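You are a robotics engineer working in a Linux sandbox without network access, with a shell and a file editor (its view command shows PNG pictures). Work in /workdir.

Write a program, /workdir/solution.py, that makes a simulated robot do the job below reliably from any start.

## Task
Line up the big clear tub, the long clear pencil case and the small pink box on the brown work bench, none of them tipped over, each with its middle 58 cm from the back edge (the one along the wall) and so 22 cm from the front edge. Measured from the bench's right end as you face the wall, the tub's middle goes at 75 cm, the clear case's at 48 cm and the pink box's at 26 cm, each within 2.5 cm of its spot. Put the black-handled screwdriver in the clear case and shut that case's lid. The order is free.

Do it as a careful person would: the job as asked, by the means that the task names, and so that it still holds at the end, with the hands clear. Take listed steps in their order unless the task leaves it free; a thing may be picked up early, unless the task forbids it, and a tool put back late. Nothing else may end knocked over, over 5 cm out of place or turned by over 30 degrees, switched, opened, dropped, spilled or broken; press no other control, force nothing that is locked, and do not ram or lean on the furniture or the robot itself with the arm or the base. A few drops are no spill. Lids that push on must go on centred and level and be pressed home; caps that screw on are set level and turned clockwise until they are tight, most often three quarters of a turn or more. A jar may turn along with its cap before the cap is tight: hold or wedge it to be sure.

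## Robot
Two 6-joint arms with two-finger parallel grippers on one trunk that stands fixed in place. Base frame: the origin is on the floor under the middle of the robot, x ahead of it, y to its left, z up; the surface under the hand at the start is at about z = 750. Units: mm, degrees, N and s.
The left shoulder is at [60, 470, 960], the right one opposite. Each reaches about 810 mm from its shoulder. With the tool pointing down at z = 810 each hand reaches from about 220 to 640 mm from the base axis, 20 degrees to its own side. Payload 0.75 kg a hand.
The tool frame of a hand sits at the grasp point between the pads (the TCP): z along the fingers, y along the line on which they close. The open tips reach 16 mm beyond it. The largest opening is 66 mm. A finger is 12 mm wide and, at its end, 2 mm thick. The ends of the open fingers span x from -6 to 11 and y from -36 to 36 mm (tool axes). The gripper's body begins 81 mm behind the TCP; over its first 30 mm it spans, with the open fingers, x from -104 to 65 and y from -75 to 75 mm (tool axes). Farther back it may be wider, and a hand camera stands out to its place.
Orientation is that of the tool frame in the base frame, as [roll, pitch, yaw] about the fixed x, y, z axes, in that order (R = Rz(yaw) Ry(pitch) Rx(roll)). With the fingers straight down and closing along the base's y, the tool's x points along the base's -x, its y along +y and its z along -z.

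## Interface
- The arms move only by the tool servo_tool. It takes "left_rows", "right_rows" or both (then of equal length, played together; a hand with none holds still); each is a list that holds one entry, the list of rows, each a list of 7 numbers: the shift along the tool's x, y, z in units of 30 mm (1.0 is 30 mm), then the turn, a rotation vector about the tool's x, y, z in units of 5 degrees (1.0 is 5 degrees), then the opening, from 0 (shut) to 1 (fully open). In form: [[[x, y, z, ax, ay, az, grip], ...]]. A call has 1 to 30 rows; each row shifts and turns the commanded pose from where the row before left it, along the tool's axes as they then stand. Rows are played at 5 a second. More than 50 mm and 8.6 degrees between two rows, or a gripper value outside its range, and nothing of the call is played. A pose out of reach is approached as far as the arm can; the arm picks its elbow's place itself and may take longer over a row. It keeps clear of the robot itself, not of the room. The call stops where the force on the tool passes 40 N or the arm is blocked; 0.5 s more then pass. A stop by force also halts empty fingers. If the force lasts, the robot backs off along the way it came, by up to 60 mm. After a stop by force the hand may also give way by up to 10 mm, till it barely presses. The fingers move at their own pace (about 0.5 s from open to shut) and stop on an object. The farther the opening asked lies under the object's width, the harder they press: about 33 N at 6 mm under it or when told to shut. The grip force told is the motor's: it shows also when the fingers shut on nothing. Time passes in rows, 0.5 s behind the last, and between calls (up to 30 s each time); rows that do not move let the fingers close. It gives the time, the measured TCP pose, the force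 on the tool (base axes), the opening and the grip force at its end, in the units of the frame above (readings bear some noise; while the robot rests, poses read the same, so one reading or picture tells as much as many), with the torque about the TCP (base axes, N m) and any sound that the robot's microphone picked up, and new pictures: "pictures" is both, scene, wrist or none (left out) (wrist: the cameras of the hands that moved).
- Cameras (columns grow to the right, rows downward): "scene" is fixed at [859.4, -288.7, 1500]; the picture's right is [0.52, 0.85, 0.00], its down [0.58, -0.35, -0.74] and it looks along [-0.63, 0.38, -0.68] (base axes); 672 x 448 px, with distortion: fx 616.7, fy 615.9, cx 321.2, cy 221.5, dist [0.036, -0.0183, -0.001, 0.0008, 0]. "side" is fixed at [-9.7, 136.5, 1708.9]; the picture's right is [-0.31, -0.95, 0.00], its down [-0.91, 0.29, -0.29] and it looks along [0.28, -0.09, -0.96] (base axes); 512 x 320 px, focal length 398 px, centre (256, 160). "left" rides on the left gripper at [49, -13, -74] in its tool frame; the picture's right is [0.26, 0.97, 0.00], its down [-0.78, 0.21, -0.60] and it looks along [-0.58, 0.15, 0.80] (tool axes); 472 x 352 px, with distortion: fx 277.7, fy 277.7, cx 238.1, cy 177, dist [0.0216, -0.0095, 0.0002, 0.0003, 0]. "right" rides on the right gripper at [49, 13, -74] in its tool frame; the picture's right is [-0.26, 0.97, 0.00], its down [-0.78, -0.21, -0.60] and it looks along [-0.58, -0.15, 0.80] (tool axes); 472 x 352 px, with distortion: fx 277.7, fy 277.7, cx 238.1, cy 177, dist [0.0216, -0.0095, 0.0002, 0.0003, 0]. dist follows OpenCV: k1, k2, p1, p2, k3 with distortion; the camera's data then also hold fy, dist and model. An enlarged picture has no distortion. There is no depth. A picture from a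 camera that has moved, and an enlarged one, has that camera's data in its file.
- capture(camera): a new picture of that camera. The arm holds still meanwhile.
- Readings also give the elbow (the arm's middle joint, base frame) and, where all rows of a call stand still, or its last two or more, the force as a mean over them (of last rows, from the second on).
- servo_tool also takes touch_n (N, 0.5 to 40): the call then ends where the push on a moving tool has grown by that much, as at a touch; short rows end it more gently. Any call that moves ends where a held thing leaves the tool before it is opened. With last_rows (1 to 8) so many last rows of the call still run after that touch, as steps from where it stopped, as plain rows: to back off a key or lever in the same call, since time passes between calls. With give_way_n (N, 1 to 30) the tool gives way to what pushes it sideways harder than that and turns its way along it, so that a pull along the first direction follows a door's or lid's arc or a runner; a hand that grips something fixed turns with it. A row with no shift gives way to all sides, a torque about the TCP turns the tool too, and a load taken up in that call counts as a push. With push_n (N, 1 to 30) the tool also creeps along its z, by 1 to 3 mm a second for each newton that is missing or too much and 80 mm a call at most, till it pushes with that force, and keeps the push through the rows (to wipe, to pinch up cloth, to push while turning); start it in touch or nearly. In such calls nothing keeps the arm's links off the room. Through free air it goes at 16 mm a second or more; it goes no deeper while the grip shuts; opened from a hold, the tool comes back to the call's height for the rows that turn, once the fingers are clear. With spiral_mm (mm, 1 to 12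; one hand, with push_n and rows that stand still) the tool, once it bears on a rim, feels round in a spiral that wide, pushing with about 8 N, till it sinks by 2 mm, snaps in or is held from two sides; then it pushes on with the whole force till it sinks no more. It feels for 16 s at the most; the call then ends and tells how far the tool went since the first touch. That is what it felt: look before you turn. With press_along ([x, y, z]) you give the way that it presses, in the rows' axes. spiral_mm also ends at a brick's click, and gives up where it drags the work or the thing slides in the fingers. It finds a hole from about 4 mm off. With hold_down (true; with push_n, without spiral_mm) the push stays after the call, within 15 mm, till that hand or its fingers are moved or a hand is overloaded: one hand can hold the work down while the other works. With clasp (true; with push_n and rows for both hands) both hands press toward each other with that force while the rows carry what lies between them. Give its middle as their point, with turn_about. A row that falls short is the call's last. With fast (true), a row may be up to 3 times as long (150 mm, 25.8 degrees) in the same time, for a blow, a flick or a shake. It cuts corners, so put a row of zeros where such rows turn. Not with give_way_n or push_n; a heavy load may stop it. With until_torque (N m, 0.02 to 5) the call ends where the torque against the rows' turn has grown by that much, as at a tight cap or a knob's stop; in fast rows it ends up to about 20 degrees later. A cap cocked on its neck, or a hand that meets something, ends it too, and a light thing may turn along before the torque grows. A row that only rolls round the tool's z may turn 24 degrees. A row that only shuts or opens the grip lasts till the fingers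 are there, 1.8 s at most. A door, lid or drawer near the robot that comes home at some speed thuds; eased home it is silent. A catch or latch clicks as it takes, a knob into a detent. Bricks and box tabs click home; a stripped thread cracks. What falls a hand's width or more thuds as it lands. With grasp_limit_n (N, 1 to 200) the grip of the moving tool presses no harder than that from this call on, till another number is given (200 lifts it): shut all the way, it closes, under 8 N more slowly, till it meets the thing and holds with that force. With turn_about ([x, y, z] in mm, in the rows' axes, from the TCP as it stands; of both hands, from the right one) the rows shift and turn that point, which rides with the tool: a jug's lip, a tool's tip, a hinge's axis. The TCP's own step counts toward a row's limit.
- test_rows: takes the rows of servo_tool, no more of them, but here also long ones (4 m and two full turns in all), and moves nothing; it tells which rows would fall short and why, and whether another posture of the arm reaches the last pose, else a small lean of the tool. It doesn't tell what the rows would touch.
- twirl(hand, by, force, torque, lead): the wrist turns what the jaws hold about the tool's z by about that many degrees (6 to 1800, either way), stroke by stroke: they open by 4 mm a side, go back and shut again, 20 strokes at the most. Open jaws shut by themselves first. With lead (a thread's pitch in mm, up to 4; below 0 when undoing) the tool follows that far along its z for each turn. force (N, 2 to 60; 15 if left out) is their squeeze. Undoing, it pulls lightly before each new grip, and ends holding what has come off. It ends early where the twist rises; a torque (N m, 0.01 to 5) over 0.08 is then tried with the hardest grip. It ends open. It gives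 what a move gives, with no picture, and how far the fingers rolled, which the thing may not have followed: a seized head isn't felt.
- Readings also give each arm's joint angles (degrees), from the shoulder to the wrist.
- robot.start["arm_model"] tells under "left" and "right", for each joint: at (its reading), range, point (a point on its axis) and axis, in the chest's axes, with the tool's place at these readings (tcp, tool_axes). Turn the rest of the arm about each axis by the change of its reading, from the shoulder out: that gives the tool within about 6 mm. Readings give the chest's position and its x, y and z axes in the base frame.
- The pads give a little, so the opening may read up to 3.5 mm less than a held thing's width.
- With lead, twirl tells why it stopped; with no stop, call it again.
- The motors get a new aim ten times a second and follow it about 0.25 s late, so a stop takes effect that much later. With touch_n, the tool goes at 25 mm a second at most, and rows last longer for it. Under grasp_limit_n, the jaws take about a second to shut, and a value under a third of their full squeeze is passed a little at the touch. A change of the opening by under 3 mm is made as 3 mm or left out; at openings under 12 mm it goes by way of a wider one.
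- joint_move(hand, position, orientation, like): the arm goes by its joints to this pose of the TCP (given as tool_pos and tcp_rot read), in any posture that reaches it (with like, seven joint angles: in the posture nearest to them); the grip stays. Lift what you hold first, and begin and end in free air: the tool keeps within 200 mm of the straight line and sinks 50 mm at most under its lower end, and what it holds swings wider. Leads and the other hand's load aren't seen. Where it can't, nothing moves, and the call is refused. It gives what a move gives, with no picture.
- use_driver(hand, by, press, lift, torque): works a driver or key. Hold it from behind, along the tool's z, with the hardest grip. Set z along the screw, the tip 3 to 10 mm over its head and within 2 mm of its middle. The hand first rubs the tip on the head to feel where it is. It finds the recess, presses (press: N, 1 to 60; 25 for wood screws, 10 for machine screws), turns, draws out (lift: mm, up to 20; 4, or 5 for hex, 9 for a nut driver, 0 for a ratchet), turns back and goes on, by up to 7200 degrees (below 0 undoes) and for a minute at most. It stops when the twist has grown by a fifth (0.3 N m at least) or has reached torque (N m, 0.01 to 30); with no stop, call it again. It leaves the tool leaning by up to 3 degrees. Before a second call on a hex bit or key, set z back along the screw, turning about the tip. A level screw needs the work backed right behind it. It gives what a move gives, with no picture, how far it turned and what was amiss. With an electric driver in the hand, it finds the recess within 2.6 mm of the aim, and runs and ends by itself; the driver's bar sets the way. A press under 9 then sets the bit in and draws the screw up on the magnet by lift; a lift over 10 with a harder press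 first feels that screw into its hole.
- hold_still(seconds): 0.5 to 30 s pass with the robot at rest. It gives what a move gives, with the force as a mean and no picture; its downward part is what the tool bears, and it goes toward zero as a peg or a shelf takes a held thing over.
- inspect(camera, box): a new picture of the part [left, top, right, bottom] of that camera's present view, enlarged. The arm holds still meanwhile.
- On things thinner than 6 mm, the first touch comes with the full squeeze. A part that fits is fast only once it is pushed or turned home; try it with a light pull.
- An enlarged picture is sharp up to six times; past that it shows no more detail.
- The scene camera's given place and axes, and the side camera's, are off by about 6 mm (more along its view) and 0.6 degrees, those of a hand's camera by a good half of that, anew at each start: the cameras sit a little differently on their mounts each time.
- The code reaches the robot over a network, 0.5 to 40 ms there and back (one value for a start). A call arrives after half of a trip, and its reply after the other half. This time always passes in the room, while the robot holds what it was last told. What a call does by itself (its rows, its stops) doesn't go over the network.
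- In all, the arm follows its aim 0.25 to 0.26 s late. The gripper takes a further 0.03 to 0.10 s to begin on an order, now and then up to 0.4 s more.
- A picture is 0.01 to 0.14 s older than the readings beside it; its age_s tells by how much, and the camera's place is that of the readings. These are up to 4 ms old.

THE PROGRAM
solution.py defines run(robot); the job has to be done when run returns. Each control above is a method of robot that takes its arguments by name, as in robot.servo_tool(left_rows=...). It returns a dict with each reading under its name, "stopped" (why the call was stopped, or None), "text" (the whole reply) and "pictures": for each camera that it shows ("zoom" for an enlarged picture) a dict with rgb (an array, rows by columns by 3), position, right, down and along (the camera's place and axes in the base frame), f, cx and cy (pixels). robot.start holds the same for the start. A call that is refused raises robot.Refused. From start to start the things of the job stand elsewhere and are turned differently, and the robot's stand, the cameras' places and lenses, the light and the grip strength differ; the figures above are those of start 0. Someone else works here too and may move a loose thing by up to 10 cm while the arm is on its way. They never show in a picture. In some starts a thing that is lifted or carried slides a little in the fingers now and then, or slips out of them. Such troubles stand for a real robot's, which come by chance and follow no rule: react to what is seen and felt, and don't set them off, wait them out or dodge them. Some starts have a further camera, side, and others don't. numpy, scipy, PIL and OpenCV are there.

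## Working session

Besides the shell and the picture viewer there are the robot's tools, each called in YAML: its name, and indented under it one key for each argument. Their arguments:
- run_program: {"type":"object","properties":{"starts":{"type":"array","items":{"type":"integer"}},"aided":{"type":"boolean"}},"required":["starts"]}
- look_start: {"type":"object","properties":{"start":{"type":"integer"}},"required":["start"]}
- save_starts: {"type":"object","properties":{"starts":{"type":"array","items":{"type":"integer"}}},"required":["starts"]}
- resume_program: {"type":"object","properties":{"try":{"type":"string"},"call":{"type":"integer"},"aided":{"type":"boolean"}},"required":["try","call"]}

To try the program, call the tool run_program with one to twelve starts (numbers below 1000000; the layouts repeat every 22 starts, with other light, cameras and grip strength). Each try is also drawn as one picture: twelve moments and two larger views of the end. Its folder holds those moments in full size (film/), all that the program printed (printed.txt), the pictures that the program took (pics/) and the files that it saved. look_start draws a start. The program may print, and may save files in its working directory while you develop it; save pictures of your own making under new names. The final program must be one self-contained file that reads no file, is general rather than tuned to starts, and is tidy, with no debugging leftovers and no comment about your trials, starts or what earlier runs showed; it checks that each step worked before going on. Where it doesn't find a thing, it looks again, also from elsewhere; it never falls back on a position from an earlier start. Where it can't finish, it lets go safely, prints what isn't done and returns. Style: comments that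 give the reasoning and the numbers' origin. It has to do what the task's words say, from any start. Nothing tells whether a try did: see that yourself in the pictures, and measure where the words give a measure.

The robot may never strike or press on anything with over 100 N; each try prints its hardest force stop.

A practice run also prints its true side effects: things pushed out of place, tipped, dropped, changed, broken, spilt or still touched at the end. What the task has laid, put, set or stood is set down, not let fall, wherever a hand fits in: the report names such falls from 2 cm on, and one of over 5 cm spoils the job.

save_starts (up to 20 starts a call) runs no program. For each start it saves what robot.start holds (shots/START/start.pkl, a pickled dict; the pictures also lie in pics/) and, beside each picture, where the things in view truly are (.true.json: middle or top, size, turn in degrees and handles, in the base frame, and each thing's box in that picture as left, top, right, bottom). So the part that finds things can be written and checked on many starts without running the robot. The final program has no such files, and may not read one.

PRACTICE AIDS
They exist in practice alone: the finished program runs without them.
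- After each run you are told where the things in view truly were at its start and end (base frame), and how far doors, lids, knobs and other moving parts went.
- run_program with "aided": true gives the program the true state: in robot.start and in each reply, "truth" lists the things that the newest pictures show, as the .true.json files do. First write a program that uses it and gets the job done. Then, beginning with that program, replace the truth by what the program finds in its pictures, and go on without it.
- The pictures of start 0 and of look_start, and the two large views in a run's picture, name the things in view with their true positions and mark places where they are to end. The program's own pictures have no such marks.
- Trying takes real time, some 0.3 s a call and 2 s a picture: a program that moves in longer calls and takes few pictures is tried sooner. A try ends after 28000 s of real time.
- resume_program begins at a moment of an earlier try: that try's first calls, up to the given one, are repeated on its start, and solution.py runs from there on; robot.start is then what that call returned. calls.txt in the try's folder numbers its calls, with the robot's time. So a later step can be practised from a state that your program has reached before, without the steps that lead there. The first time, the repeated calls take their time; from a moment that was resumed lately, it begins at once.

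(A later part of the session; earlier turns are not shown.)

run_program:
  starts: [247445,961036,446068,842554,579985,899113,609357,853744,878865,475170,530469]

```text
start 247445: the program ran to its end; ended at 343 s after 316 calls; force stops 0; side effects: none; picture: runs/038_start247445/film.png
truly, at the start (base frame, mm): clear pencil case middle [260.0, -130.0, 760.0], turned -90.0 degrees; work bench top [580.0, 110.0, 750.0], turned -90.0 degrees; screwdriver middle [243.0, 70.0, 758.0], turned -120.0 degrees; clear pencil case top [261.0, -130.0, 752.0], turned -90.0 degrees; clear pencil case lid middle [313.0, -130.0, 799.0], turned to 115.0 degrees (shut 0.0, open 115.0); storage tub middle [505.0, 316.0, 802.0], turned 90.0 degrees; pink box middle [246.0, -292.0, 761.0], turned -90.0 degrees; pink box lid middle [305.0, -292.0, 805.0], turned to 115.0 degrees (shut 0.0, open 115.0); plush flower middle [592.0, -149.0, 768.0]; artificial plant middle [583.0, -16.0, 781.0], turned -129.0 degrees; striped plush pig middle [684.0, -151.0, 776.0]; drive stick middle [712.0, -204.0, 787.0], turned to -0.0 degrees (shut 0.0, open 25.0); radio car middle [739.0, -347.0, 777.0], turned 72.0 degrees
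truly, at the end (base frame, mm): clear pencil case middle [395.0, -66.0, 760.0], turned -91.0 degrees; work bench top [580.0, 110.0, 750.0], turned -90.0 degrees; screwdriver middle [398.0, -62.0, 760.0], turned -90.0 degrees; clear pencil case top [395.0, -66.0, 752.0], turned -91.0 degrees; clear pencil case lid middle [392.0, -66.0, 776.0], turned to -0.0 degrees (shut 0.0, open 115.0); storage tub middle [399.0, 197.0, 802.0], turned 89.0 degrees; pink box middle [401.0, -288.0, 761.0], turned -90.0 degrees; pink box lid middle [459.0, -288.0, 805.0], turned to 115.0 degrees (shut 0.0, open 115.0)
truly, parts that move: clear pencil case lid turns from 0 (shut) to 115 (open) degrees: 115 at the start, -0 to 115 on the way, -0 at the end; pink box lid turns from 0 (shut) to 115 (open) degrees: 115 at the start, 114.9 to 115 on the way, 115 at the end; drive stick turns from 0 (shut) to 25 (open) degrees: -0 at the start, -0 to -0 on the way, -0 at the end; rear wheels turns from 0 (shut) to 360 (open) degrees: 0 at the start, 0 to 0 on the way, 0 at the end; front wheels turns from 0 (shut) to 360 (open) degrees: 0 at the start, 0 to 0 on the way, 0 at the end; light button slides from 0 (shut) to 3 (open) mm: -0 at the start, -0 to -0 on the way, -0 at the end
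Done.

start 961036: the program ran to its end; ended at 328 s after 287 calls; force stops 0; side effects: none; picture: runs/038_start961036/film.png
truly, at the start (base frame, mm): clear pencil case middle [352.0, -7.0, 760.0], turned -90.0 degrees; work bench top [630.0, 210.0, 750.0], turned -90.0 degrees; screwdriver middle [260.0, 126.0, 758.0], turned 115.0 degrees; clear pencil case top [353.0, -7.0, 752.0], turned -90.0 degrees; clear pencil case lid middle [405.0, -7.0, 799.0], turned to 115.0 degrees (shut 0.0, open 115.0); storage tub middle [570.0, 310.0, 802.0], turned -90.0 degrees; pink box middle [353.0, -168.0, 761.0], turned -90.0 degrees; pink box lid middle [412.0, -168.0, 805.0], turned to 115.0 degrees (shut 0.0, open 115.0); artificial plant middle [633.0, 84.0, 781.0], turned -129.0 degrees; plush flower middle [642.0, -49.0, 768.0]
truly, at the end (base frame, mm): clear pencil case middle [454.0, 41.0, 760.0], turned -90.0 degrees; work bench top [630.0, 210.0, 750.0], turned -90.0 degrees; screwdriver middle [454.0, 38.0, 760.0], turned 90.0 degrees; clear pencil case top [454.0, 41.0, 752.0], turned -90.0 degrees; clear pencil case lid middle [452.0, 41.0, 776.0], turned to -0.0 degrees (shut 0.0, open 115.0); storage tub middle [445.0, 300.0, 802.0], turned -87.0 degrees; pink box middle [448.0, -189.0, 761.0], turned -90.0 degrees; pink box lid middle [506.0, -189.0, 805.0], turned to 115.0 degrees (shut 0.0, open 115.0)
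truly, parts that move: clear pencil case lid turns from 0 (shut) to 115 (open) degrees: 115 at the start, -0 to 115 on the way, -0 at the end; pink box lid turns from 0 (shut) to 115 (open) degrees: 115 at the start, 114.6 to 115 on the way, 115 at the end; rear wheels turns from 0 (shut) to 360 (open) degrees: 0 at the start, 0 to 0 on the way, 0 at the end; drive stick turns from 0 (shut) to 25 (open) degrees: -0 at the start, -0 to -0 on the way, -0 at the end; light button slides from 0 (shut) to 3 (open) mm: -0 at the start, -0 to -0 on the way, -0 at the end; front wheels turns from 0 (shut) to 360 (open) degrees: 0 at the start, 0 to 0 on the way, 0 at the end
Trouble: the case is not where it was
Done.

start 446068: the program ran to its end; ended at 346 s after 311 calls; force stops 0; side effects: none; picture: runs/038_start446068/film.png
truly, at the start (base frame, mm): clear pencil case middle [322.0, -128.0, 760.0], turned -90.0 degrees; work bench top [580.0, 110.0, 750.0], turned -90.0 degrees; screwdriver middle [275.0, 211.0, 758.0], turned -127.0 degrees; clear pencil case top [322.0, -128.0, 752.0], turned -90.0 degrees; clear pencil case lid middle [374.0, -128.0, 799.0], turned to 115.0 degrees (shut 0.0, open 115.0); storage tub middle [530.0, 229.0, 802.0], turned -88.0 degrees; pink box middle [300.0, -403.0, 761.0], turned -90.0 degrees; pink box lid middle [358.0, -403.0, 805.0], turned to 115.0 degrees (shut 0.0, open 115.0); artificial plant middle [583.0, -16.0, 781.0], turned -129.0 degrees; plush flower middle [592.0, -149.0, 768.0]; striped plush pig middle [684.0, -151.0, 776.0]; drive stick middle [712.0, -204.0, 787.0], turned to -0.0 degrees (shut 0.0, open 25.0)
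truly, at the end (base frame, mm): clear pencil case middle [396.0, -77.0, 760.0], turned -92.0 degrees; work bench top [580.0, 110.0, 750.0], turned -90.0 degrees; screwdriver middle [397.0, -81.0, 760.0], turned -90.0 degrees; clear pencil case top [396.0, -77.0, 752.0], turned -92.0 degrees; clear pencil case lid middle [394.0, -77.0, 776.0], turned to -0.0 degrees (shut 0.0, open 115.0); storage tub middle [394.0, 201.0, 802.0], turned -92.0 degrees; pink box middle [401.0, -287.0, 761.0], turned -90.0 degrees; pink box lid middle [459.0, -287.0, 805.0], turned to 115.0 degrees (shut 0.0, open 115.0)
truly, parts that move: clear pencil case lid turns from 0 (shut) to 115 (open) degrees: 115 at the start, -0 to 115 on the way, -0 at the end; pink box lid turns from 0 (shut) to 115 (open) degrees: 115 at the start, 115 to 115 on the way, 115 at the end; drive stick turns from 0 (shut) to 25 (open) degrees: -0 at the start, -0 to -0 on the way, -0 at the end; rear wheels turns from 0 (shut) to 360 (open) degrees: 0 at the start, 0 to 0 on the way, 0 at the end; front wheels turns from 0 (shut) to 360 (open) degrees: 0 at the start, 0 to 0 on the way, 0 at the end; light button slides from 0 (shut) to 3 (open) mm: -0 at the start, -0 to -0 on the way, -0 at the end
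Trouble: the tub is not where it was
Done.

start 842554: the program ran to its end; ended at 302 s after 266 calls; force stops 0; side effects: none; picture: runs/038_start842554/film.png
truly, at the start (base frame, mm): clear pencil case middle [264.0, -21.0, 760.0], turned -90.0 degrees; work bench top [580.0, 110.0, 750.0], turned -90.0 degrees; screwdriver middle [252.0, 144.0, 758.0], turned 159.0 degrees; clear pencil case top [265.0, -21.0, 752.0], turned -90.0 degrees; clear pencil case lid middle [317.0, -21.0, 799.0], turned to 115.0 degrees (shut 0.0, open 115.0); storage tub middle [510.0, 250.0, 802.0], turned 87.0 degrees; pink box middle [264.0, -288.0, 761.0], turned -90.0 degrees; pink box lid middle [323.0, -288.0, 805.0], turned to 115.0 degrees (shut 0.0, open 115.0); plush flower middle [592.0, -149.0, 768.0]; artificial plant middle [583.0, -16.0, 781.0], turned -129.0 degrees
truly, at the end (base frame, mm): clear pencil case middle [407.0, -71.0, 760.0], turned -92.0 degrees; work bench top [580.0, 110.0, 750.0], turned -90.0 degrees; screwdriver middle [409.0, -69.0, 760.0], turned -91.0 degrees; clear pencil case top [407.0, -71.0, 752.0], turned -92.0 degrees; clear pencil case lid middle [404.0, -71.0, 776.0], turned to -0.0 degrees (shut 0.0, open 115.0); storage tub middle [395.0, 199.0, 802.0], turned 90.0 degrees; pink box middle [402.0, -290.0, 761.0], turned -90.0 degrees; pink box lid middle [460.0, -290.0, 805.0], turned to 114.6 degrees (shut 0.0, open 115.0)
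truly, parts that move: clear pencil case lid turns from 0 (shut) to 115 (open) degrees: 115 at the start, -0 to 115 on the way, -0 at the end; pink box lid turns from 0 (shut) to 115 (open) degrees: 115 at the start, 114.6 to 115 on the way, 114.6 at the end; drive stick turns from 0 (shut) to 25 (open) degrees: -0 at the start, -0 to -0 on the way, -0 at the end; rear wheels turns from 0 (shut) to 360 (open) degrees: 0 at the start, 0 to 0 on the way, 0 at the end; front wheels turns from 0 (shut) to 360 (open) degrees: 0 at the start, 0 to 0 on the way, 0 at the end
Done.

start 579985: the program ran to its end; ended at 307 s after 271 calls; force stops 0; side effects: none; picture: runs/038_start579985/film.png
truly, at the start (base frame, mm): clear pencil case middle [325.0, -114.0, 760.0], turned -90.0 degrees; work bench top [630.0, 110.0, 750.0], turned -90.0 degrees; screwdriver middle [330.0, 210.0, 758.0], turned 4.0 degrees; clear pencil case top [325.0, -114.0, 752.0], turned -90.0 degrees; clear pencil case lid middle [377.0, -114.0, 799.0], turned to 115.0 degrees (shut 0.0, open 115.0); storage tub middle [570.0, 210.0, 802.0], turned -90.0 degrees; pink box middle [330.0, -371.0, 761.0], turned -90.0 degrees; pink box lid middle [388.0, -371.0, 805.0], turned to 115.0 degrees (shut 0.0, open 115.0); plush flower middle [642.0, -149.0, 768.0]; artificial plant middle [633.0, -16.0, 781.0], turned -129.0 degrees; striped plush pig middle [734.0, -151.0, 776.0]; drive stick middle [762.0, -204.0, 787.0], turned to -0.0 degrees (shut 0.0, open 25.0)
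truly, at the end (base frame, mm): clear pencil case middle [447.0, -78.0, 760.0], turned -92.0 degrees; work bench top [630.0, 110.0, 750.0], turned -90.0 degrees; screwdriver middle [448.0, -70.0, 760.0], turned -93.0 degrees; clear pencil case top [448.0, -78.0, 752.0], turned -92.0 degrees; clear pencil case lid middle [445.0, -78.0, 776.0], turned to -0.0 degrees (shut 0.0, open 115.0); storage tub middle [443.0, 202.0, 802.0], turned -88.0 degrees; pink box middle [450.0, -287.0, 761.0], turned -90.0 degrees; pink box lid middle [508.0, -287.0, 805.0], turned to 115.0 degrees (shut 0.0, open 115.0)
truly, parts that move: clear pencil case lid turns from 0 (shut) to 115 (open) degrees: 115 at the start, -0 to 115 on the way, -0 at the end; pink box lid turns from 0 (shut) to 115 (open) degrees: 115 at the start, 115 to 115 on the way, 115 at the end; drive stick turns from 0 (shut) to 25 (open) degrees: -0 at the start, -0 to -0 on the way, -0 at the end; rear wheels turns from 0 (shut) to 360 (open) degrees: 0 at the start, 0 to 0 on the way, 0 at the end; front wheels turns from 0 (shut) to 360 (open) degrees: 0 at the start, 0 to 0 on the way, 0 at the end; light button slides from 0 (shut) to 3 (open) mm: -0 at the start, -0 to -0 on the way, -0 at the end
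Done.

start 899113: the program ran to its end; ended at 317 s after 278 calls; force stops 0; side effects: none; picture: runs/038_start899113/film.png
truly, at the start (base frame, mm): clear pencil case middle [308.0, -54.0, 760.0], turned -90.0 degrees; work bench top [580.0, 160.0, 750.0], turned -90.0 degrees; screwdriver middle [344.0, 186.0, 758.0], turned 116.0 degrees; clear pencil case top [308.0, -54.0, 752.0], turned -90.0 degrees; clear pencil case lid middle [360.0, -54.0, 799.0], turned to 115.0 degrees (shut 0.0, open 115.0); storage tub middle [539.0, 320.0, 802.0], turned 2.0 degrees; pink box middle [292.0, -280.0, 761.0], turned -90.0 degrees; pink box lid middle [350.0, -280.0, 805.0], turned to 115.0 degrees (shut 0.0, open 115.0); plush flower middle [592.0, -99.0, 768.0]; artificial plant middle [583.0, 34.0, 781.0], turned -129.0 degrees; striped plush pig middle [684.0, -101.0, 776.0]; drive stick middle [712.0, -154.0, 787.0], turned to -0.0 degrees (shut 0.0, open 25.0)
truly, at the end (base frame, mm): clear pencil case middle [406.0, -14.0, 760.0], turned -91.0 degrees; work bench top [580.0, 160.0, 750.0], turned -90.0 degrees; screwdriver middle [409.0, -27.0, 760.0], turned 88.0 degrees; clear pencil case top [406.0, -14.0, 752.0], turned -91.0 degrees; clear pencil case lid middle [404.0, -14.0, 776.0], turned to -0.0 degrees (shut 0.0, open 115.0); storage tub middle [400.0, 250.0, 802.0], turned 2.0 degrees; pink box middle [399.0, -239.0, 761.0], turned -90.0 degrees; pink box lid middle [457.0, -239.0, 805.0], turned to 115.0 degrees (shut 0.0, open 115.0)
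truly, parts that move: clear pencil case lid turns from 0 (shut) to 115 (open) degrees: 115 at the start, -0 to 115 on the way, -0 at the end; pink box lid turns from 0 (shut) to 115 (open) degrees: 115 at the start, 115 to 115 on the way, 115 at the end; drive stick turns from 0 (shut) to 25 (open) degrees: -0 at the start, -0 to -0 on the way, -0 at the end; rear wheels turns from 0 (shut) to 360 (open) degrees: 0 at the start, 0 to 0 on the way, 0 at the end; front wheels turns from 0 (shut) to 360 (open) degrees: 0 at the start, 0 to 0 on the way, 0 at the end; light button slides from 0 (shut) to 3 (open) mm: -0 at the start, -0 to -0 on the way, -0 at the end
Done.

start 609357: the program ran to its end; ended at 323 s after 281 calls; force stops 0; side effects: none; picture: runs/038_start609357/film.png
truly, at the start (base frame, mm): clear pencil case middle [359.0, -101.0, 760.0], turned -90.0 degrees; work bench top [630.0, 160.0, 750.0], turned -90.0 degrees; screwdriver middle [270.0, 285.0, 758.0], turned 56.0 degrees; clear pencil case top [360.0, -101.0, 752.0], turned -90.0 degrees; clear pencil case lid middle [412.0, -101.0, 799.0], turned to 115.0 degrees (shut 0.0, open 115.0); storage tub middle [614.0, 267.0, 802.0], turned 96.0 degrees; pink box middle [368.0, -279.0, 761.0], turned -90.0 degrees; pink box lid middle [427.0, -279.0, 805.0], turned to 115.0 degrees (shut 0.0, open 115.0); artificial plant middle [633.0, 34.0, 781.0], turned -129.0 degrees; plush flower middle [642.0, -99.0, 768.0]
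truly, at the end (base frame, mm): clear pencil case middle [451.0, -11.0, 760.0], turned -90.0 degrees; work bench top [630.0, 160.0, 750.0], turned -90.0 degrees; screwdriver middle [456.0, -28.0, 760.0], turned 92.0 degrees; clear pencil case top [451.0, -11.0, 752.0], turned -90.0 degrees; clear pencil case lid middle [448.0, -11.0, 776.0], turned to -0.0 degrees (shut 0.0, open 115.0); storage tub middle [444.0, 252.0, 802.0], turned 92.0 degrees; pink box middle [443.0, -233.0, 761.0], turned -91.0 degrees; pink box lid middle [502.0, -234.0, 805.0], turned to 115.0 degrees (shut 0.0, open 115.0)
truly, parts that move: clear pencil case lid turns from 0 (shut) to 115 (open) degrees: 115 at the start, -0 to 115 on the way, -0 at the end; pink box lid turns from 0 (shut) to 115 (open) degrees: 115 at the start, 115 to 115 on the way, 115 at the end; rear wheels turns from 0 (shut) to 360 (open) degrees: 0 at the start, 0 to 0 on the way, 0 at the end; drive stick turns from 0 (shut) to 25 (open) degrees: -0 at the start, -0 to -0 on the way, -0 at the end; front wheels turns from 0 (shut) to 360 (open) degrees: 0 at the start, 0 to 0 on the way, 0 at the end
Done.

start 853744: the program ran to its end; ended at 312 s after 274 calls; force stops 0; side effects: none; picture: runs/038_start853744/film.png
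truly, at the start (base frame, mm): clear pencil case middle [332.0, -107.0, 760.0], turned -90.0 degrees; work bench top [630.0, 160.0, 750.0], turned -90.0 degrees; screwdriver middle [370.0, 156.0, 758.0], turned -88.0 degrees; clear pencil case top [333.0, -107.0, 752.0], turned -90.0 degrees; clear pencil case lid middle [385.0, -107.0, 799.0], turned to 115.0 degrees (shut 0.0, open 115.0); storage tub middle [566.0, 326.0, 802.0], turned 174.0 degrees; pink box middle [356.0, -321.0, 761.0], turned -90.0 degrees; pink box lid middle [415.0, -321.0, 805.0], turned to 115.0 degrees (shut 0.0, open 115.0); artificial plant middle [633.0, 34.0, 781.0], turned -129.0 degrees; plush flower middle [642.0, -99.0, 768.0]; striped plush pig middle [734.0, -101.0, 776.0]
truly, at the end (base frame, mm): clear pencil case middle [448.0, -16.0, 760.0], turned -91.0 degrees; work bench top [630.0, 160.0, 750.0], turned -90.0 degrees; screwdriver middle [450.0, -22.0, 760.0], turned -90.0 degrees; clear pencil case top [449.0, -16.0, 752.0], turned -91.0 degrees; clear pencil case lid middle [446.0, -16.0, 776.0], turned to -0.0 degrees (shut 0.0, open 115.0); storage tub middle [447.0, 248.0, 802.0], turned 179.0 degrees; pink box middle [449.0, -237.0, 761.0], turned -90.0 degrees; pink box lid middle [507.0, -237.0, 805.0], turned to 115.0 degrees (shut 0.0, open 115.0)
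truly, parts that move: clear pencil case lid turns from 0 (shut) to 115 (open) degrees: 115 at the start, -0 to 115 on the way, -0 at the end; pink box lid turns from 0 (shut) to 115 (open) degrees: 115 at the start, 115 to 115 on the way, 115 at the end; rear wheels turns from 0 (shut) to 360 (open) degrees: 0 at the start, 0 to 0 on the way, 0 at the end; drive stick turns from 0 (shut) to 25 (open) degrees: -0 at the start, -0 to -0 on the way, -0 at the end; front wheels turns from 0 (shut) to 360 (open) degrees: 0 at the start, 0 to 0 on the way, 0 at the end; light button slides from 0 (shut) to 3 (open) mm: -0 at the start, -0 to -0 on the way, -0 at the end
Done.

start 878865: the program ran to its end; ended at 377 s after 335 calls; force stops 0; side effects: none; picture: runs/038_start878865/film.png
truly, at the start (base frame, mm): clear pencil case middle [285.0, -55.0, 760.0], turned -90.0 degrees; work bench top [580.0, 110.0, 750.0], turned -90.0 degrees; screwdriver middle [310.0, 183.0, 758.0], turned -35.0 degrees; clear pencil case top [286.0, -55.0, 752.0], turned -90.0 degrees; clear pencil case lid middle [338.0, -55.0, 799.0], turned to 115.0 degrees (shut 0.0, open 115.0); storage tub middle [535.0, 250.0, 802.0], turned 84.0 degrees; pink box middle [276.0, -391.0, 761.0], turned -90.0 degrees; pink box lid middle [335.0, -391.0, 805.0], turned to 115.0 degrees (shut 0.0, open 115.0); artificial plant middle [583.0, -16.0, 781.0], turned -129.0 degrees; plush flower middle [592.0, -149.0, 768.0]
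truly, at the end (base frame, mm): clear pencil case middle [402.0, -66.0, 760.0], turned -90.0 degrees; work bench top [580.0, 110.0, 750.0], turned -90.0 degrees; screwdriver middle [408.0, -79.0, 760.0], turned -86.0 degrees; clear pencil case top [402.0, -66.0, 752.0], turned -90.0 degrees; clear pencil case lid middle [400.0, -66.0, 776.0], turned to -0.0 degrees (shut 0.0, open 115.0); storage tub middle [398.0, 198.0, 802.0], turned 91.0 degrees; pink box middle [399.0, -290.0, 761.0], turned -89.0 degrees; pink box lid middle [457.0, -289.0, 805.0], turned to 114.9 degrees (shut 0.0, open 115.0)
truly, parts that move: clear pencil case lid turns from 0 (shut) to 115 (open) degrees: 115 at the start, -0 to 115 on the way, -0 at the end; pink box lid turns from 0 (shut) to 115 (open) degrees: 115 at the start, 114.9 to 115 on the way, 114.9 at the end; drive stick turns from 0 (shut) to 25 (open) degrees: -0 at the start, -0 to -0 on the way, -0 at the end; rear wheels turns from 0 (shut) to 360 (open) degrees: 0 at the start, 0 to 0 on the way, 0 at the end; front wheels turns from 0 (shut) to 360 (open) degrees: 0 at the start, 0 to 0 on the way, 0 at the end
Trouble: the case is not where it was
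Trouble: the left arm was stopped: stopped in row 3 (left hand): the held thing left the tool; the commanded pose is now the measured one
Done.

start 475170: the program ran to its end; ended at 371 s after 339 calls; force stops 0; side effects: none; picture: runs/038_start475170/film.png
truly, at the start (base frame, mm): clear pencil case middle [320.0, -124.0, 760.0], turned -90.0 degrees; work bench top [630.0, 160.0, 750.0], turned -90.0 degrees; screwdriver middle [371.0, 213.0, 758.0], turned -34.0 degrees; clear pencil case top [321.0, -124.0, 752.0], turned -90.0 degrees; clear pencil case lid middle [373.0, -124.0, 799.0], turned to 115.0 degrees (shut 0.0, open 115.0); storage tub middle [580.0, 274.0, 802.0], turned -84.0 degrees; pink box middle [344.0, -329.0, 761.0], turned -90.0 degrees; pink box lid middle [403.0, -329.0, 805.0], turned to 115.0 degrees (shut 0.0, open 115.0); artificial plant middle [633.0, 34.0, 781.0], turned -129.0 degrees; plush flower middle [642.0, -99.0, 768.0]
truly, at the end (base frame, mm): clear pencil case middle [449.0, -16.0, 760.0], turned -92.0 degrees; work bench top [630.0, 160.0, 750.0], turned -90.0 degrees; screwdriver middle [453.0, -25.0, 760.0], turned -91.0 degrees; clear pencil case top [449.0, -16.0, 752.0], turned -92.0 degrees; clear pencil case lid middle [446.0, -16.0, 776.0], turned to -0.0 degrees (shut 0.0, open 115.0); storage tub middle [447.0, 252.0, 802.0], turned -89.0 degrees; pink box middle [448.0, -240.0, 761.0], turned -90.0 degrees; pink box lid middle [507.0, -240.0, 805.0], turned to 115.0 degrees (shut 0.0, open 115.0)
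truly, parts that move: clear pencil case lid turns from 0 (shut) to 115 (open) degrees: 115 at the start, -0 to 115 on the way, -0 at the end; pink box lid turns from 0 (shut) to 115 (open) degrees: 115 at the start, 114.9 to 115 on the way, 115 at the end; rear wheels turns from 0 (shut) to 360 (open) degrees: 0 at the start, 0 to 0 on the way, 0 at the end; drive stick turns from 0 (shut) to 25 (open) degrees: -0 at the start, -0 to -0 on the way, -0 at the end; front wheels turns from 0 (shut) to 360 (open) degrees: 0 at the start, 0 to 0 on the way, 0 at the end; light button slides from 0 (shut) to 3 (open) mm: -0 at the start, -0 to -0 on the way, -0 at the end
Trouble: the pink box is not where it was
Done.

start 530469: the program ran to its end; ended at 313 s after 280 calls; force stops 0; side effects: none; picture: runs/038_start530469/film.png
truly, at the start (base frame, mm): clear pencil case middle [308.0, 14.0, 760.0], turned -90.0 degrees; work bench top [580.0, 110.0, 750.0], turned -90.0 degrees; screwdriver middle [323.0, 207.0, 758.0], turned -118.0 degrees; clear pencil case top [308.0, 14.0, 752.0], turned -90.0 degrees; clear pencil case lid middle [360.0, 14.0, 799.0], turned to 115.0 degrees (shut 0.0, open 115.0); storage tub middle [520.0, 210.0, 802.0], turned -90.0 degrees; pink box middle [339.0, -287.0, 761.0], turned -90.0 degrees; pink box lid middle [398.0, -287.0, 805.0], turned to 115.0 degrees (shut 0.0, open 115.0); plush flower middle [592.0, -149.0, 768.0]; artificial plant middle [583.0, -16.0, 781.0], turned -129.0 degrees; striped plush pig middle [684.0, -151.0, 776.0]
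truly, at the end (base frame, mm): clear pencil case middle [395.0, -70.0, 760.0], turned -92.0 degrees; work bench top [580.0, 110.0, 750.0], turned -90.0 degrees; screwdriver middle [400.0, -81.0, 760.0], turned 89.0 degrees; clear pencil case top [396.0, -70.0, 752.0], turned -92.0 degrees; clear pencil case lid middle [393.0, -70.0, 776.0], turned to -0.0 degrees (shut 0.0, open 115.0); storage tub middle [393.0, 193.0, 802.0], turned -92.0 degrees; pink box middle [400.0, -287.0, 761.0], turned -90.0 degrees; pink box lid middle [459.0, -287.0, 805.0], turned to 115.0 degrees (shut 0.0, open 115.0)
truly, parts that move: clear pencil case lid turns from 0 (shut) to 115 (open) degrees: 115 at the start, -0 to 115 on the way, -0 at the end; pink box lid turns from 0 (shut) to 115 (open) degrees: 115 at the start, 115 to 115 on the way, 115 at the end; drive stick turns from 0 (shut) to 25 (open) degrees: -0 at the start, -0 to -0 on the way, -0 at the end; rear wheels turns from 0 (shut) to 360 (open) degrees: 0 at the start, 0 to 0 on the way, 0 at the end; front wheels turns from 0 (shut) to 360 (open) degrees: 0 at the start, 0 to 0 on the way, 0 at the end; light button slides from 0 (shut) to 3 (open) mm: -0 at the start, -0 to -0 on the way, -0 at the end
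Done.
```

run_program:
  starts: [670236,924176,148635,65172,498995,97684,387105,477240,620754,684241,542769]

```text
start 670236: the program ran to its end; ended at 356 s after 302 calls; force stops 0; side effects: none; picture: runs/039_start670236/film.png
truly, at the start (base frame, mm): clear pencil case middle [330.0, -129.0, 760.0], turned -90.0 degrees; work bench top [630.0, 110.0, 750.0], turned -90.0 degrees; screwdriver middle [283.0, 244.0, 758.0], turned 177.0 degrees; clear pencil case top [331.0, -129.0, 752.0], turned -90.0 degrees; clear pencil case lid middle [383.0, -129.0, 799.0], turned to 115.0 degrees (shut 0.0, open 115.0); storage tub middle [570.0, 210.0, 802.0], turned -90.0 degrees; pink box middle [344.0, -409.0, 761.0], turned -90.0 degrees; pink box lid middle [403.0, -409.0, 805.0], turned to 115.0 degrees (shut 0.0, open 115.0); artificial plant middle [633.0, -16.0, 781.0], turned -129.0 degrees; plush flower middle [642.0, -149.0, 768.0]
truly, at the end (base frame, mm): clear pencil case middle [449.0, -62.0, 760.0], turned -91.0 degrees; work bench top [630.0, 110.0, 750.0], turned -90.0 degrees; screwdriver middle [452.0, -71.0, 760.0], turned -91.0 degrees; clear pencil case top [449.0, -62.0, 752.0], turned -91.0 degrees; clear pencil case lid middle [446.0, -62.0, 776.0], turned to -0.0 degrees (shut 0.0, open 115.0); storage tub middle [446.0, 199.0, 802.0], turned -89.0 degrees; pink box middle [452.0, -285.0, 761.0], turned -90.0 degrees; pink box lid middle [510.0, -285.0, 805.0], turned to 115.0 degrees (shut 0.0, open 115.0)
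truly, parts that move: clear pencil case lid turns from 0 (shut) to 115 (open) degrees: 115 at the start, -0 to 115 on the way, -0 at the end; pink box lid turns from 0 (shut) to 115 (open) degrees: 115 at the start, 115 to 115 on the way, 115 at the end; drive stick turns from 0 (shut) to 25 (open) degrees: -0 at the start, -0 to -0 on the way, -0 at the end; rear wheels turns from 0 (shut) to 360 (open) degrees: 0 at the start, 0 to 0 on the way, 0 at the end; front wheels turns from 0 (shut) to 360 (open) degrees: 0 at the start, 0 to 0 on the way, 0 at the end
Trouble: the case is not where it was
Done.

start 924176: the program ran to its end; ended at 317 s after 268 calls; force stops 0; side effects: none; picture: runs/039_start924176/film.png
truly, at the start (base frame, mm): clear pencil case middle [332.0, 13.0, 760.0], turned -90.0 degrees; work bench top [580.0, 160.0, 750.0], turned -90.0 degrees; screwdriver middle [260.0, 172.0, 758.0], turned -14.0 degrees; clear pencil case top [332.0, 13.0, 752.0], turned -90.0 degrees; clear pencil case lid middle [384.0, 13.0, 799.0], turned to 115.0 degrees (shut 0.0, open 115.0); storage tub middle [506.0, 294.0, 802.0], turned -96.0 degrees; pink box middle [300.0, -317.0, 761.0], turned -90.0 degrees; pink box lid middle [358.0, -317.0, 805.0], turned to 115.0 degrees (shut 0.0, open 115.0); plush flower middle [592.0, -99.0, 768.0]; artificial plant middle [583.0, 34.0, 781.0], turned -129.0 degrees; striped plush pig middle [684.0, -101.0, 776.0]; drive stick middle [712.0, -154.0, 787.0], turned to -0.0 degrees (shut 0.0, open 25.0)
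truly, at the end (base frame, mm): clear pencil case middle [398.0, -13.0, 760.0], turned -93.0 degrees; work bench top [580.0, 160.0, 750.0], turned -90.0 degrees; screwdriver middle [399.0, -21.0, 760.0], turned -93.0 degrees; clear pencil case top [398.0, -13.0, 752.0], turned -93.0 degrees; clear pencil case lid middle [395.0, -13.0, 776.0], turned to -0.0 degrees (shut 0.0, open 115.0); storage tub middle [399.0, 248.0, 802.0], turned -91.0 degrees; pink box middle [401.0, -237.0, 761.0], turned -89.0 degrees; pink box lid middle [459.0, -237.0, 805.0], turned to 115.0 degrees (shut 0.0, open 115.0)
truly, parts that move: clear pencil case lid turns from 0 (shut) to 115 (open) degrees: 115 at the start, -0 to 115 on the way, -0 at the end; pink box lid turns from 0 (shut) to 115 (open) degrees: 115 at the start, 115 to 115 on the way, 115 at the end; drive stick turns from 0 (shut) to 25 (open) degrees: -0 at the start, -0 to -0 on the way, -0 at the end; rear wheels turns from 0 (shut) to 360 (open) degrees: 0 at the start, 0 to 0 on the way, 0 at the end; front wheels turns from 0 (shut) to 360 (open) degrees: 0 at the start, 0 to 0 on the way, 0 at the end
Done.

start 148635: the program ran to its end; ended at 351 s after 285 calls; force stops 0; side effects: none; picture: runs/039_start148635/film.png
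truly, at the start (base frame, mm): clear pencil case middle [307.0, 47.0, 760.0], turned -90.0 degrees; work bench top [580.0, 160.0, 750.0], turned -90.0 degrees; screwdriver middle [239.0, 71.0, 758.0], turned -91.0 degrees; clear pencil case top [307.0, 47.0, 752.0], turned -90.0 degrees; clear pencil case lid middle [359.0, 47.0, 799.0], turned to 115.0 degrees (shut 0.0, open 115.0); storage tub middle [510.0, 291.0, 802.0], turned 4.0 degrees; pink box middle [288.0, -258.0, 761.0], turned -90.0 degrees; pink box lid middle [347.0, -258.0, 805.0], turned to 115.0 degrees (shut 0.0, open 115.0); plush flower middle [592.0, -99.0, 768.0]; artificial plant middle [583.0, 34.0, 781.0], turned -129.0 degrees; striped plush pig middle [684.0, -101.0, 776.0]; drive stick middle [712.0, -154.0, 787.0], turned to -0.0 degrees (shut 0.0, open 25.0); remote control middle [740.0, -121.0, 761.0], turned -136.0 degrees
truly, at the end (base frame, mm): clear pencil case middle [403.0, -17.0, 760.0], turned -91.0 degrees; work bench top [580.0, 160.0, 750.0], turned -90.0 degrees; screwdriver middle [403.0, -24.0, 760.0], turned -91.0 degrees; clear pencil case top [403.0, -17.0, 752.0], turned -91.0 degrees; clear pencil case lid middle [400.0, -17.0, 776.0], turned to -0.0 degrees (shut 0.0, open 115.0); storage tub middle [396.0, 248.0, 802.0], turned 0.0 degrees; pink box middle [402.0, -236.0, 761.0], turned -90.0 degrees; pink box lid middle [461.0, -237.0, 805.0], turned to 115.0 degrees (shut 0.0, open 115.0)
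truly, parts that move: clear pencil case lid turns from 0 (shut) to 115 (open) degrees: 115 at the start, -0 to 115 on the way, -0 at the end; pink box lid turns from 0 (shut) to 115 (open) degrees: 115 at the start, 115 to 115 on the way, 115 at the end; drive stick turns from 0 (shut) to 25 (open) degrees: -0 at the start, -0 to -0 on the way, -0 at the end; rear wheels turns from 0 (shut) to 360 (open) degrees: 0 at the start, 0 to 0 on the way, 0 at the end; front wheels turns from 0 (shut) to 360 (open) degrees: 0 at the start, 0 to 0 on the way, 0 at the end; light button slides from 0 (shut) to 3 (open) mm: -0 at the start, -0 to -0 on the way, -0 at the end
Trouble: the case is not where it was
Done.

start 65172: the program ran to its end; ended at 333 s after 281 calls; force stops 0; side effects: none; picture: runs/039_start65172/film.png
truly, at the start (base frame, mm): clear pencil case middle [420.0, -30.0, 760.0], turned -90.0 degrees; work bench top [680.0, 160.0, 750.0], turned -90.0 degrees; screwdriver middle [328.0, 169.0, 758.0], turned -30.0 degrees; clear pencil case top [420.0, -30.0, 752.0], turned -90.0 degrees; clear pencil case lid middle [472.0, -30.0, 799.0], turned to 115.0 degrees (shut 0.0, open 115.0); storage tub middle [639.0, 298.0, 802.0], turned -6.0 degrees; pink box middle [411.0, -249.0, 761.0], turned -90.0 degrees; pink box lid middle [469.0, -249.0, 805.0], turned to 115.0 degrees (shut 0.0, open 115.0); plush flower middle [692.0, -99.0, 768.0]; artificial plant middle [683.0, 34.0, 781.0], turned -129.0 degrees; striped plush pig middle [784.0, -101.0, 776.0]
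truly, at the end (base frame, mm): clear pencil case middle [493.0, -20.0, 760.0], turned -91.0 degrees; work bench top [680.0, 160.0, 750.0], turned -90.0 degrees; screwdriver middle [491.0, -31.0, 760.0], turned -92.0 degrees; clear pencil case top [493.0, -20.0, 752.0], turned -91.0 degrees; clear pencil case lid middle [491.0, -20.0, 776.0], turned to -0.0 degrees (shut 0.0, open 115.0); storage tub middle [492.0, 242.0, 802.0], turned -2.0 degrees; pink box middle [491.0, -241.0, 761.0], turned -90.0 degrees; pink box lid middle [549.0, -241.0, 806.0], turned to 113.9 degrees (shut 0.0, open 115.0)
truly, parts that move: clear pencil case lid turns from 0 (shut) to 115 (open) degrees: 115 at the start, -0 to 115 on the way, -0 at the end; pink box lid turns from 0 (shut) to 115 (open) degrees: 115 at the start, 113.6 to 115 on the way, 113.9 at the end; drive stick turns from 0 (shut) to 25 (open) degrees: -0 at the start, -0 to -0 on the way, -0 at the end; front wheels turns from 0 (shut) to 360 (open) degrees: 0 at the start, 0 to 0 on the way, 0 at the end; rear wheels turns from 0 (shut) to 360 (open) degrees: 0 at the start, 0 to 0 on the way, 0 at the end
Done.

start 498995: the program ran to its end; ended at 336 s after 285 calls; force stops 0; side effects: none; picture: runs/039_start498995/film.png
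truly, at the start (base frame, mm): clear pencil case middle [249.0, -97.0, 760.0], turned -90.0 degrees; work bench top [580.0, 160.0, 750.0], turned -90.0 degrees; screwdriver middle [297.0, 180.0, 758.0], turned -68.0 degrees; clear pencil case top [250.0, -97.0, 752.0], turned -90.0 degrees; clear pencil case lid middle [302.0, -97.0, 799.0], turned to 115.0 degrees (shut 0.0, open 115.0); storage tub middle [503.0, 259.0, 802.0], turned 176.0 degrees; pink box middle [277.0, -372.0, 761.0], turned -90.0 degrees; pink box lid middle [336.0, -372.0, 805.0], turned to 115.0 degrees (shut 0.0, open 115.0); plush flower middle [592.0, -99.0, 768.0]; artificial plant middle [583.0, 34.0, 781.0], turned -129.0 degrees; striped plush pig middle [684.0, -101.0, 776.0]; drive stick middle [712.0, -154.0, 787.0], turned to -0.0 degrees (shut 0.0, open 25.0); radio car middle [739.0, -297.0, 777.0], turned 72.0 degrees; rear wheels middle [723.0, -346.0, 765.0], turned to 0.0 degrees (shut 0.0, open 360.0)
truly, at the end (base frame, mm): clear pencil case middle [402.0, -16.0, 760.0], turned -92.0 degrees; work bench top [580.0, 160.0, 750.0], turned -90.0 degrees; screwdriver middle [404.0, -25.0, 760.0], turned -92.0 degrees; clear pencil case top [402.0, -16.0, 752.0], turned -92.0 degrees; clear pencil case lid middle [400.0, -16.0, 776.0], turned to -0.0 degrees (shut 0.0, open 115.0); storage tub middle [395.0, 246.0, 802.0], turned 179.0 degrees; pink box middle [403.0, -234.0, 761.0], turned -89.0 degrees; pink box lid middle [461.0, -233.0, 805.0], turned to 115.0 degrees (shut 0.0, open 115.0)
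truly, parts that move: clear pencil case lid turns from 0 (shut) to 115 (open) degrees: 115 at the start, -0 to 115 on the way, -0 at the end; pink box lid turns from 0 (shut) to 115 (open) degrees: 115 at the start, 114.9 to 115 on the way, 115 at the end; drive stick turns from 0 (shut) to 25 (open) degrees: -0 at the start, -0 to -0 on the way, -0 at the end; rear wheels turns from 0 (shut) to 360 (open) degrees: 0 at the start, 0 to 0 on the way, 0 at the end; front wheels turns from 0 (shut) to 360 (open) degrees: 0 at the start, 0 to 0 on the way, 0 at the end; light button slides from 0 (shut) to 3 (open) mm: -0 at the start, -0 to -0 on the way, -0 at the end
Trouble: the pink box is not where it was
Done.

start 97684: the program ran to its end; ended at 461 s after 394 calls; force stops 0; side effects: none; picture: runs/039_start97684/film.png
truly, at the start (base frame, mm): clear pencil case middle [298.0, -116.0, 760.0], turned -90.0 degrees; work bench top [580.0, 110.0, 750.0], turned -90.0 degrees; screwdriver middle [302.0, 187.0, 758.0], turned 151.0 degrees; clear pencil case top [299.0, -116.0, 752.0], turned -90.0 degrees; clear pencil case lid middle [351.0, -116.0, 799.0], turned to 115.0 degrees (shut 0.0, open 115.0); storage tub middle [535.0, 208.0, 802.0], turned -178.0 degrees; pink box middle [287.0, -402.0, 761.0], turned -90.0 degrees; pink box lid middle [346.0, -402.0, 805.0], turned to 115.0 degrees (shut 0.0, open 115.0); plush flower middle [592.0, -149.0, 768.0]; artificial plant middle [583.0, -16.0, 781.0], turned -129.0 degrees; drive stick middle [712.0, -204.0, 787.0], turned to -0.0 degrees (shut 0.0, open 25.0); striped plush pig middle [684.0, -151.0, 776.0]; radio car middle [739.0, -347.0, 777.0], turned 72.0 degrees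; rear wheels middle [723.0, -396.0, 765.0], turned to 0.0 degrees (shut 0.0, open 360.0); front wheels middle [756.0, -297.0, 765.0], turned to 0.0 degrees (shut 0.0, open 360.0); remote control middle [740.0, -171.0, 761.0], turned -136.0 degrees
truly, at the end (base frame, mm): clear pencil case middle [400.0, -74.0, 760.0], turned -93.0 degrees; work bench top [580.0, 110.0, 750.0], turned -90.0 degrees; screwdriver middle [400.0, -77.0, 760.0], turned 87.0 degrees; clear pencil case top [401.0, -74.0, 752.0], turned -93.0 degrees; clear pencil case lid middle [398.0, -74.0, 776.0], turned to -0.0 degrees (shut 0.0, open 115.0); storage tub middle [393.0, 198.0, 802.0], turned 179.0 degrees; pink box middle [399.0, -289.0, 761.0], turned -90.0 degrees; pink box lid middle [457.0, -289.0, 805.0], turned to 115.0 degrees (shut 0.0, open 115.0)
truly, parts that move: clear pencil case lid turns from 0 (shut) to 115 (open) degrees: 115 at the start, -0 to 115 on the way, -0 at the end; pink box lid turns from 0 (shut) to 115 (open) degrees: 115 at the start, 115 to 115 on the way, 115 at the end; drive stick turns from 0 (shut) to 25 (open) degrees: -0 at the start, -0 to -0 on the way, -0 at the end; rear wheels turns from 0 (shut) to 360 (open) degrees: 0 at the start, 0 to 0 on the way, 0 at the end; front wheels turns from 0 (shut) to 360 (open) degrees: 0 at the start, 0 to 0 on the way, 0 at the end; light button slides from 0 (shut) to 3 (open) mm: -0 at the start, -0 to -0 on the way, -0 at the end
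Trouble: the case is not where it was
Done.

start 387105: the program ran to its end; ended at 314 s after 266 calls; force stops 0; side effects: none; picture: runs/039_start387105/film.png
truly, at the start (base frame, mm): clear pencil case middle [297.0, -64.0, 760.0], turned -90.0 degrees; work bench top [580.0, 160.0, 750.0], turned -90.0 degrees; screwdriver middle [255.0, 214.0, 758.0], turned -38.0 degrees; clear pencil case top [297.0, -64.0, 752.0], turned -90.0 degrees; clear pencil case lid middle [349.0, -64.0, 799.0], turned to 115.0 degrees (shut 0.0, open 115.0); storage tub middle [532.0, 260.0, 802.0], turned 2.0 degrees; pink box middle [282.0, -342.0, 761.0], turned -90.0 degrees; pink box lid middle [340.0, -342.0, 805.0], turned to 115.0 degrees (shut 0.0, open 115.0); plush flower middle [592.0, -99.0, 768.0]; artificial plant middle [583.0, 34.0, 781.0], turned -129.0 degrees; striped plush pig middle [684.0, -101.0, 776.0]
truly, at the end (base frame, mm): clear pencil case middle [402.0, -10.0, 760.0], turned -91.0 degrees; work bench top [580.0, 160.0, 750.0], turned -90.0 degrees; screwdriver middle [404.0, -18.0, 760.0], turned -91.0 degrees; clear pencil case top [403.0, -10.0, 752.0], turned -91.0 degrees; clear pencil case lid middle [400.0, -10.0, 776.0], turned to -0.0 degrees (shut 0.0, open 115.0); storage tub middle [395.0, 250.0, 802.0], turned 0.0 degrees; pink box middle [401.0, -234.0, 761.0], turned -90.0 degrees; pink box lid middle [459.0, -234.0, 805.0], turned to 115.0 degrees (shut 0.0, open 115.0)
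truly, parts that move: clear pencil case lid turns from 0 (shut) to 115 (open) degrees: 115 at the start, -0 to 115 on the way, -0 at the end; pink box lid turns from 0 (shut) to 115 (open) degrees: 115 at the start, 115 to 115 on the way, 115 at the end; rear wheels turns from 0 (shut) to 360 (open) degrees: 0 at the start, 0 to 0 on the way, 0 at the end; drive stick turns from 0 (shut) to 25 (open) degrees: -0 at the start, -0 to -0 on the way, -0 at the end; front wheels turns from 0 (shut) to 360 (open) degrees: 0 at the start, 0 to 0 on the way, 0 at the end; light button slides from 0 (shut) to 3 (open) mm: -0 at the start, -0 to -0 on the way, -0 at the end
Done.

start 477240: the program ran to its end; ended at 417 s after 355 calls; force stops 0; side effects: none; picture: runs/039_start477240/film.png
truly, at the start (base frame, mm): clear pencil case middle [363.0, 27.0, 760.0], turned -90.0 degrees; work bench top [630.0, 160.0, 750.0], turned -90.0 degrees; screwdriver middle [331.0, 257.0, 758.0], turned -133.0 degrees; clear pencil case top [363.0, 27.0, 752.0], turned -90.0 degrees; clear pencil case lid middle [415.0, 27.0, 799.0], turned to 115.0 degrees (shut 0.0, open 115.0); storage tub middle [582.0, 300.0, 802.0], turned 94.0 degrees; pink box middle [330.0, -253.0, 761.0], turned -90.0 degrees; pink box lid middle [389.0, -253.0, 805.0], turned to 115.0 degrees (shut 0.0, open 115.0); plush flower middle [642.0, -99.0, 768.0]; artificial plant middle [633.0, 34.0, 781.0], turned -129.0 degrees; striped plush pig middle [734.0, -101.0, 776.0]; drive stick middle [762.0, -154.0, 787.0], turned to -0.0 degrees (shut 0.0, open 25.0)
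truly, at the end (base frame, mm): clear pencil case middle [436.0, -16.0, 760.0], turned -93.0 degrees; work bench top [630.0, 160.0, 750.0], turned -90.0 degrees; screwdriver middle [439.0, -18.0, 760.0], turned -93.0 degrees; clear pencil case top [436.0, -16.0, 752.0], turned -93.0 degrees; clear pencil case lid middle [434.0, -16.0, 776.0], turned to -0.0 degrees (shut 0.0, open 115.0); storage tub middle [444.0, 245.0, 802.0], turned 90.0 degrees; pink box middle [449.0, -240.0, 761.0], turned -90.0 degrees; pink box lid middle [507.0, -240.0, 805.0], turned to 115.0 degrees (shut 0.0, open 115.0)
truly, parts that move: clear pencil case lid turns from 0 (shut) to 115 (open) degrees: 115 at the start, -0 to 115 on the way, -0 at the end; pink box lid turns from 0 (shut) to 115 (open) degrees: 115 at the start, 115 to 115 on the way, 115 at the end; drive stick turns from 0 (shut) to 25 (open) degrees: -0 at the start, -0 to -0 on the way, -0 at the end; rear wheels turns from 0 (shut) to 360 (open) degrees: 0 at the start, 0 to 0 on the way, 0 at the end; front wheels turns from 0 (shut) to 360 (open) degrees: 0 at the start, 0 to 0 on the way, 0 at the end; light button slides from 0 (shut) to 3 (open) mm: -0 at the start, -0 to -0 on the way, -0 at the end
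Trouble: the left arm was stopped: stopped in row 1 (left hand): the held thing left the tool; the commanded pose is now the measured one
Done.

start 620754: the program ran to its end; ended at 376 s after 297 calls; force stops 0; side effects: none; picture: runs/039_start620754/film.png
truly, at the start (base frame, mm): clear pencil case middle [282.0, -27.0, 760.0], turned -90.0 degrees; work bench top [580.0, 110.0, 750.0], turned -90.0 degrees; screwdriver middle [273.0, 124.0, 758.0], turned -154.0 degrees; clear pencil case top [283.0, -27.0, 752.0], turned -90.0 degrees; clear pencil case lid middle [335.0, -27.0, 799.0], turned to 115.0 degrees (shut 0.0, open 115.0); storage tub middle [516.0, 231.0, 802.0], turned -6.0 degrees; pink box middle [275.0, -272.0, 761.0], turned -90.0 degrees; pink box lid middle [334.0, -272.0, 805.0], turned to 115.0 degrees (shut 0.0, open 115.0); plush flower middle [592.0, -149.0, 768.0]; artificial plant middle [583.0, -16.0, 781.0], turned -129.0 degrees; striped plush pig middle [684.0, -151.0, 776.0]; drive stick middle [712.0, -204.0, 787.0], turned to -0.0 degrees (shut 0.0, open 25.0); remote control middle [740.0, -171.0, 761.0], turned -136.0 degrees; light button middle [754.0, -132.0, 764.0], slid to -0.0 (shut 0.0, open 3.0)
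truly, at the end (base frame, mm): clear pencil case middle [391.0, -71.0, 760.0], turned -93.0 degrees; work bench top [580.0, 110.0, 750.0], turned -90.0 degrees; screwdriver middle [396.0, -80.0, 760.0], turned -92.0 degrees; clear pencil case top [391.0, -71.0, 752.0], turned -93.0 degrees; clear pencil case lid middle [388.0, -71.0, 776.0], turned to -0.0 degrees (shut 0.0, open 115.0); storage tub middle [404.0, 197.0, 802.0], turned 0.0 degrees; pink box middle [400.0, -291.0, 761.0], turned -90.0 degrees; pink box lid middle [458.0, -292.0, 805.0], turned to 115.0 degrees (shut 0.0, open 115.0)
truly, parts that move: clear pencil case lid turns from 0 (shut) to 115 (open) degrees: 115 at the start, -0 to 115 on the way, -0 at the end; pink box lid turns from 0 (shut) to 115 (open) degrees: 115 at the start, 115 to 115 on the way, 115 at the end; drive stick turns from 0 (shut) to 25 (open) degrees: -0 at the start, -0 to -0 on the way, -0 at the end; light button slides from 0 (shut) to 3 (open) mm: -0 at the start, -0 to -0 on the way, -0 at the end; rear wheels turns from 0 (shut) to 360 (open) degrees: 0 at the start, 0 to 0 on the way, 0 at the end; front wheels turns from 0 (shut) to 360 (open) degrees: 0 at the start, 0 to 0 on the way, 0 at the end
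Trouble: the tub is not where it was
Done.

start 684241: the program ran to its end; ended at 326 s after 277 calls; force stops 0; side effects: none; picture: runs/039_start684241/film.png
truly, at the start (base frame, mm): clear pencil case middle [332.0, -49.0, 760.0], turned -90.0 degrees; work bench top [630.0, 110.0, 750.0], turned -90.0 degrees; screwdriver middle [247.0, 183.0, 758.0], turned 87.0 degrees; clear pencil case top [333.0, -49.0, 752.0], turned -90.0 degrees; clear pencil case lid middle [385.0, -49.0, 799.0], turned to 115.0 degrees (shut 0.0, open 115.0); storage tub middle [567.0, 265.0, 802.0], turned 2.0 degrees; pink box middle [343.0, -246.0, 761.0], turned -90.0 degrees; pink box lid middle [402.0, -246.0, 805.0], turned to 115.0 degrees (shut 0.0, open 115.0); plush flower middle [642.0, -149.0, 768.0]; artificial plant middle [633.0, -16.0, 781.0], turned -129.0 degrees; striped plush pig middle [734.0, -151.0, 776.0]; drive stick middle [762.0, -204.0, 787.0], turned to -0.0 degrees (shut 0.0, open 25.0)
truly, at the end (base frame, mm): clear pencil case middle [446.0, -75.0, 760.0], turned -94.0 degrees; work bench top [630.0, 110.0, 750.0], turned -90.0 degrees; screwdriver middle [455.0, -52.0, 760.0], turned -101.0 degrees; clear pencil case top [447.0, -75.0, 752.0], turned -94.0 degrees; clear pencil case lid middle [444.0, -74.0, 776.0], turned to -0.0 degrees (shut 0.0, open 115.0); storage tub middle [447.0, 200.0, 802.0], turned 0.0 degrees; pink box middle [444.0, -291.0, 761.0], turned -91.0 degrees; pink box lid middle [502.0, -292.0, 805.0], turned to 115.0 degrees (shut 0.0, open 115.0)
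truly, parts that move: clear pencil case lid turns from 0 (shut) to 115 (open) degrees: 115 at the start, -0 to 115 on the way, -0 at the end; pink box lid turns from 0 (shut) to 115 (open) degrees: 115 at the start, 115 to 115 on the way, 115 at the end; drive stick turns from 0 (shut) to 25 (open) degrees: -0 at the start, -0 to -0 on the way, -0 at the end; rear wheels turns from 0 (shut) to 360 (open) degrees: 0 at the start, 0 to 0 on the way, 0 at the end; front wheels turns from 0 (shut) to 360 (open) degrees: 0 at the start, 0 to 0 on the way, 0 at the end; light button slides from 0 (shut) to 3 (open) mm: -0 at the start, -0 to -0 on the way, -0 at the end
Done.

start 542769: the program ran to its end; ended at 356 s after 312 calls; force stops 0; side effects: none; picture: runs/039_start542769/film.png
truly, at the start (base frame, mm): clear pencil case middle [327.0, -19.0, 760.0], turned -90.0 degrees; work bench top [630.0, 210.0, 750.0], turned -90.0 degrees; screwdriver middle [292.0, 285.0, 758.0], turned 68.0 degrees; clear pencil case top [328.0, -19.0, 752.0], turned -90.0 degrees; clear pencil case lid middle [380.0, -19.0, 799.0], turned to 115.0 degrees (shut 0.0, open 115.0); storage tub middle [557.0, 340.0, 802.0], turned -1.0 degrees; pink box middle [334.0, -313.0, 761.0], turned -90.0 degrees; pink box lid middle [393.0, -313.0, 805.0], turned to 115.0 degrees (shut 0.0, open 115.0); artificial plant middle [633.0, 84.0, 781.0], turned -129.0 degrees; plush flower middle [642.0, -49.0, 768.0]
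truly, at the end (base frame, mm): clear pencil case middle [448.0, 35.0, 760.0], turned -91.0 degrees; work bench top [630.0, 210.0, 750.0], turned -90.0 degrees; screwdriver middle [451.0, 24.0, 760.0], turned 89.0 degrees; clear pencil case top [449.0, 35.0, 752.0], turned -91.0 degrees; clear pencil case lid middle [446.0, 35.0, 776.0], turned to -0.0 degrees (shut 0.0, open 115.0); storage tub middle [447.0, 301.0, 802.0], turned 1.0 degrees; pink box middle [450.0, -186.0, 761.0], turned -90.0 degrees; pink box lid middle [509.0, -186.0, 805.0], turned to 115.0 degrees (shut 0.0, open 115.0)
truly, parts that move: clear pencil case lid turns from 0 (shut) to 115 (open) degrees: 115 at the start, -0 to 115 on the way, -0 at the end; pink box lid turns from 0 (shut) to 115 (open) degrees: 115 at the start, 114.9 to 115 on the way, 115 at the end; rear wheels turns from 0 (shut) to 360 (open) degrees: 0 at the start, 0 to 0 on the way, 0 at the end; drive stick turns from 0 (shut) to 25 (open) degrees: -0 at the start, -0 to -0 on the way, -0 at the end; light button slides from 0 (shut) to 3 (open) mm: -0 at the start, -0 to -0 on the way, -0 at the end; front wheels turns from 0 (shut) to 360 (open) degrees: 0 at the start, 0 to 0 on the way, 0 at the end
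Done.
```

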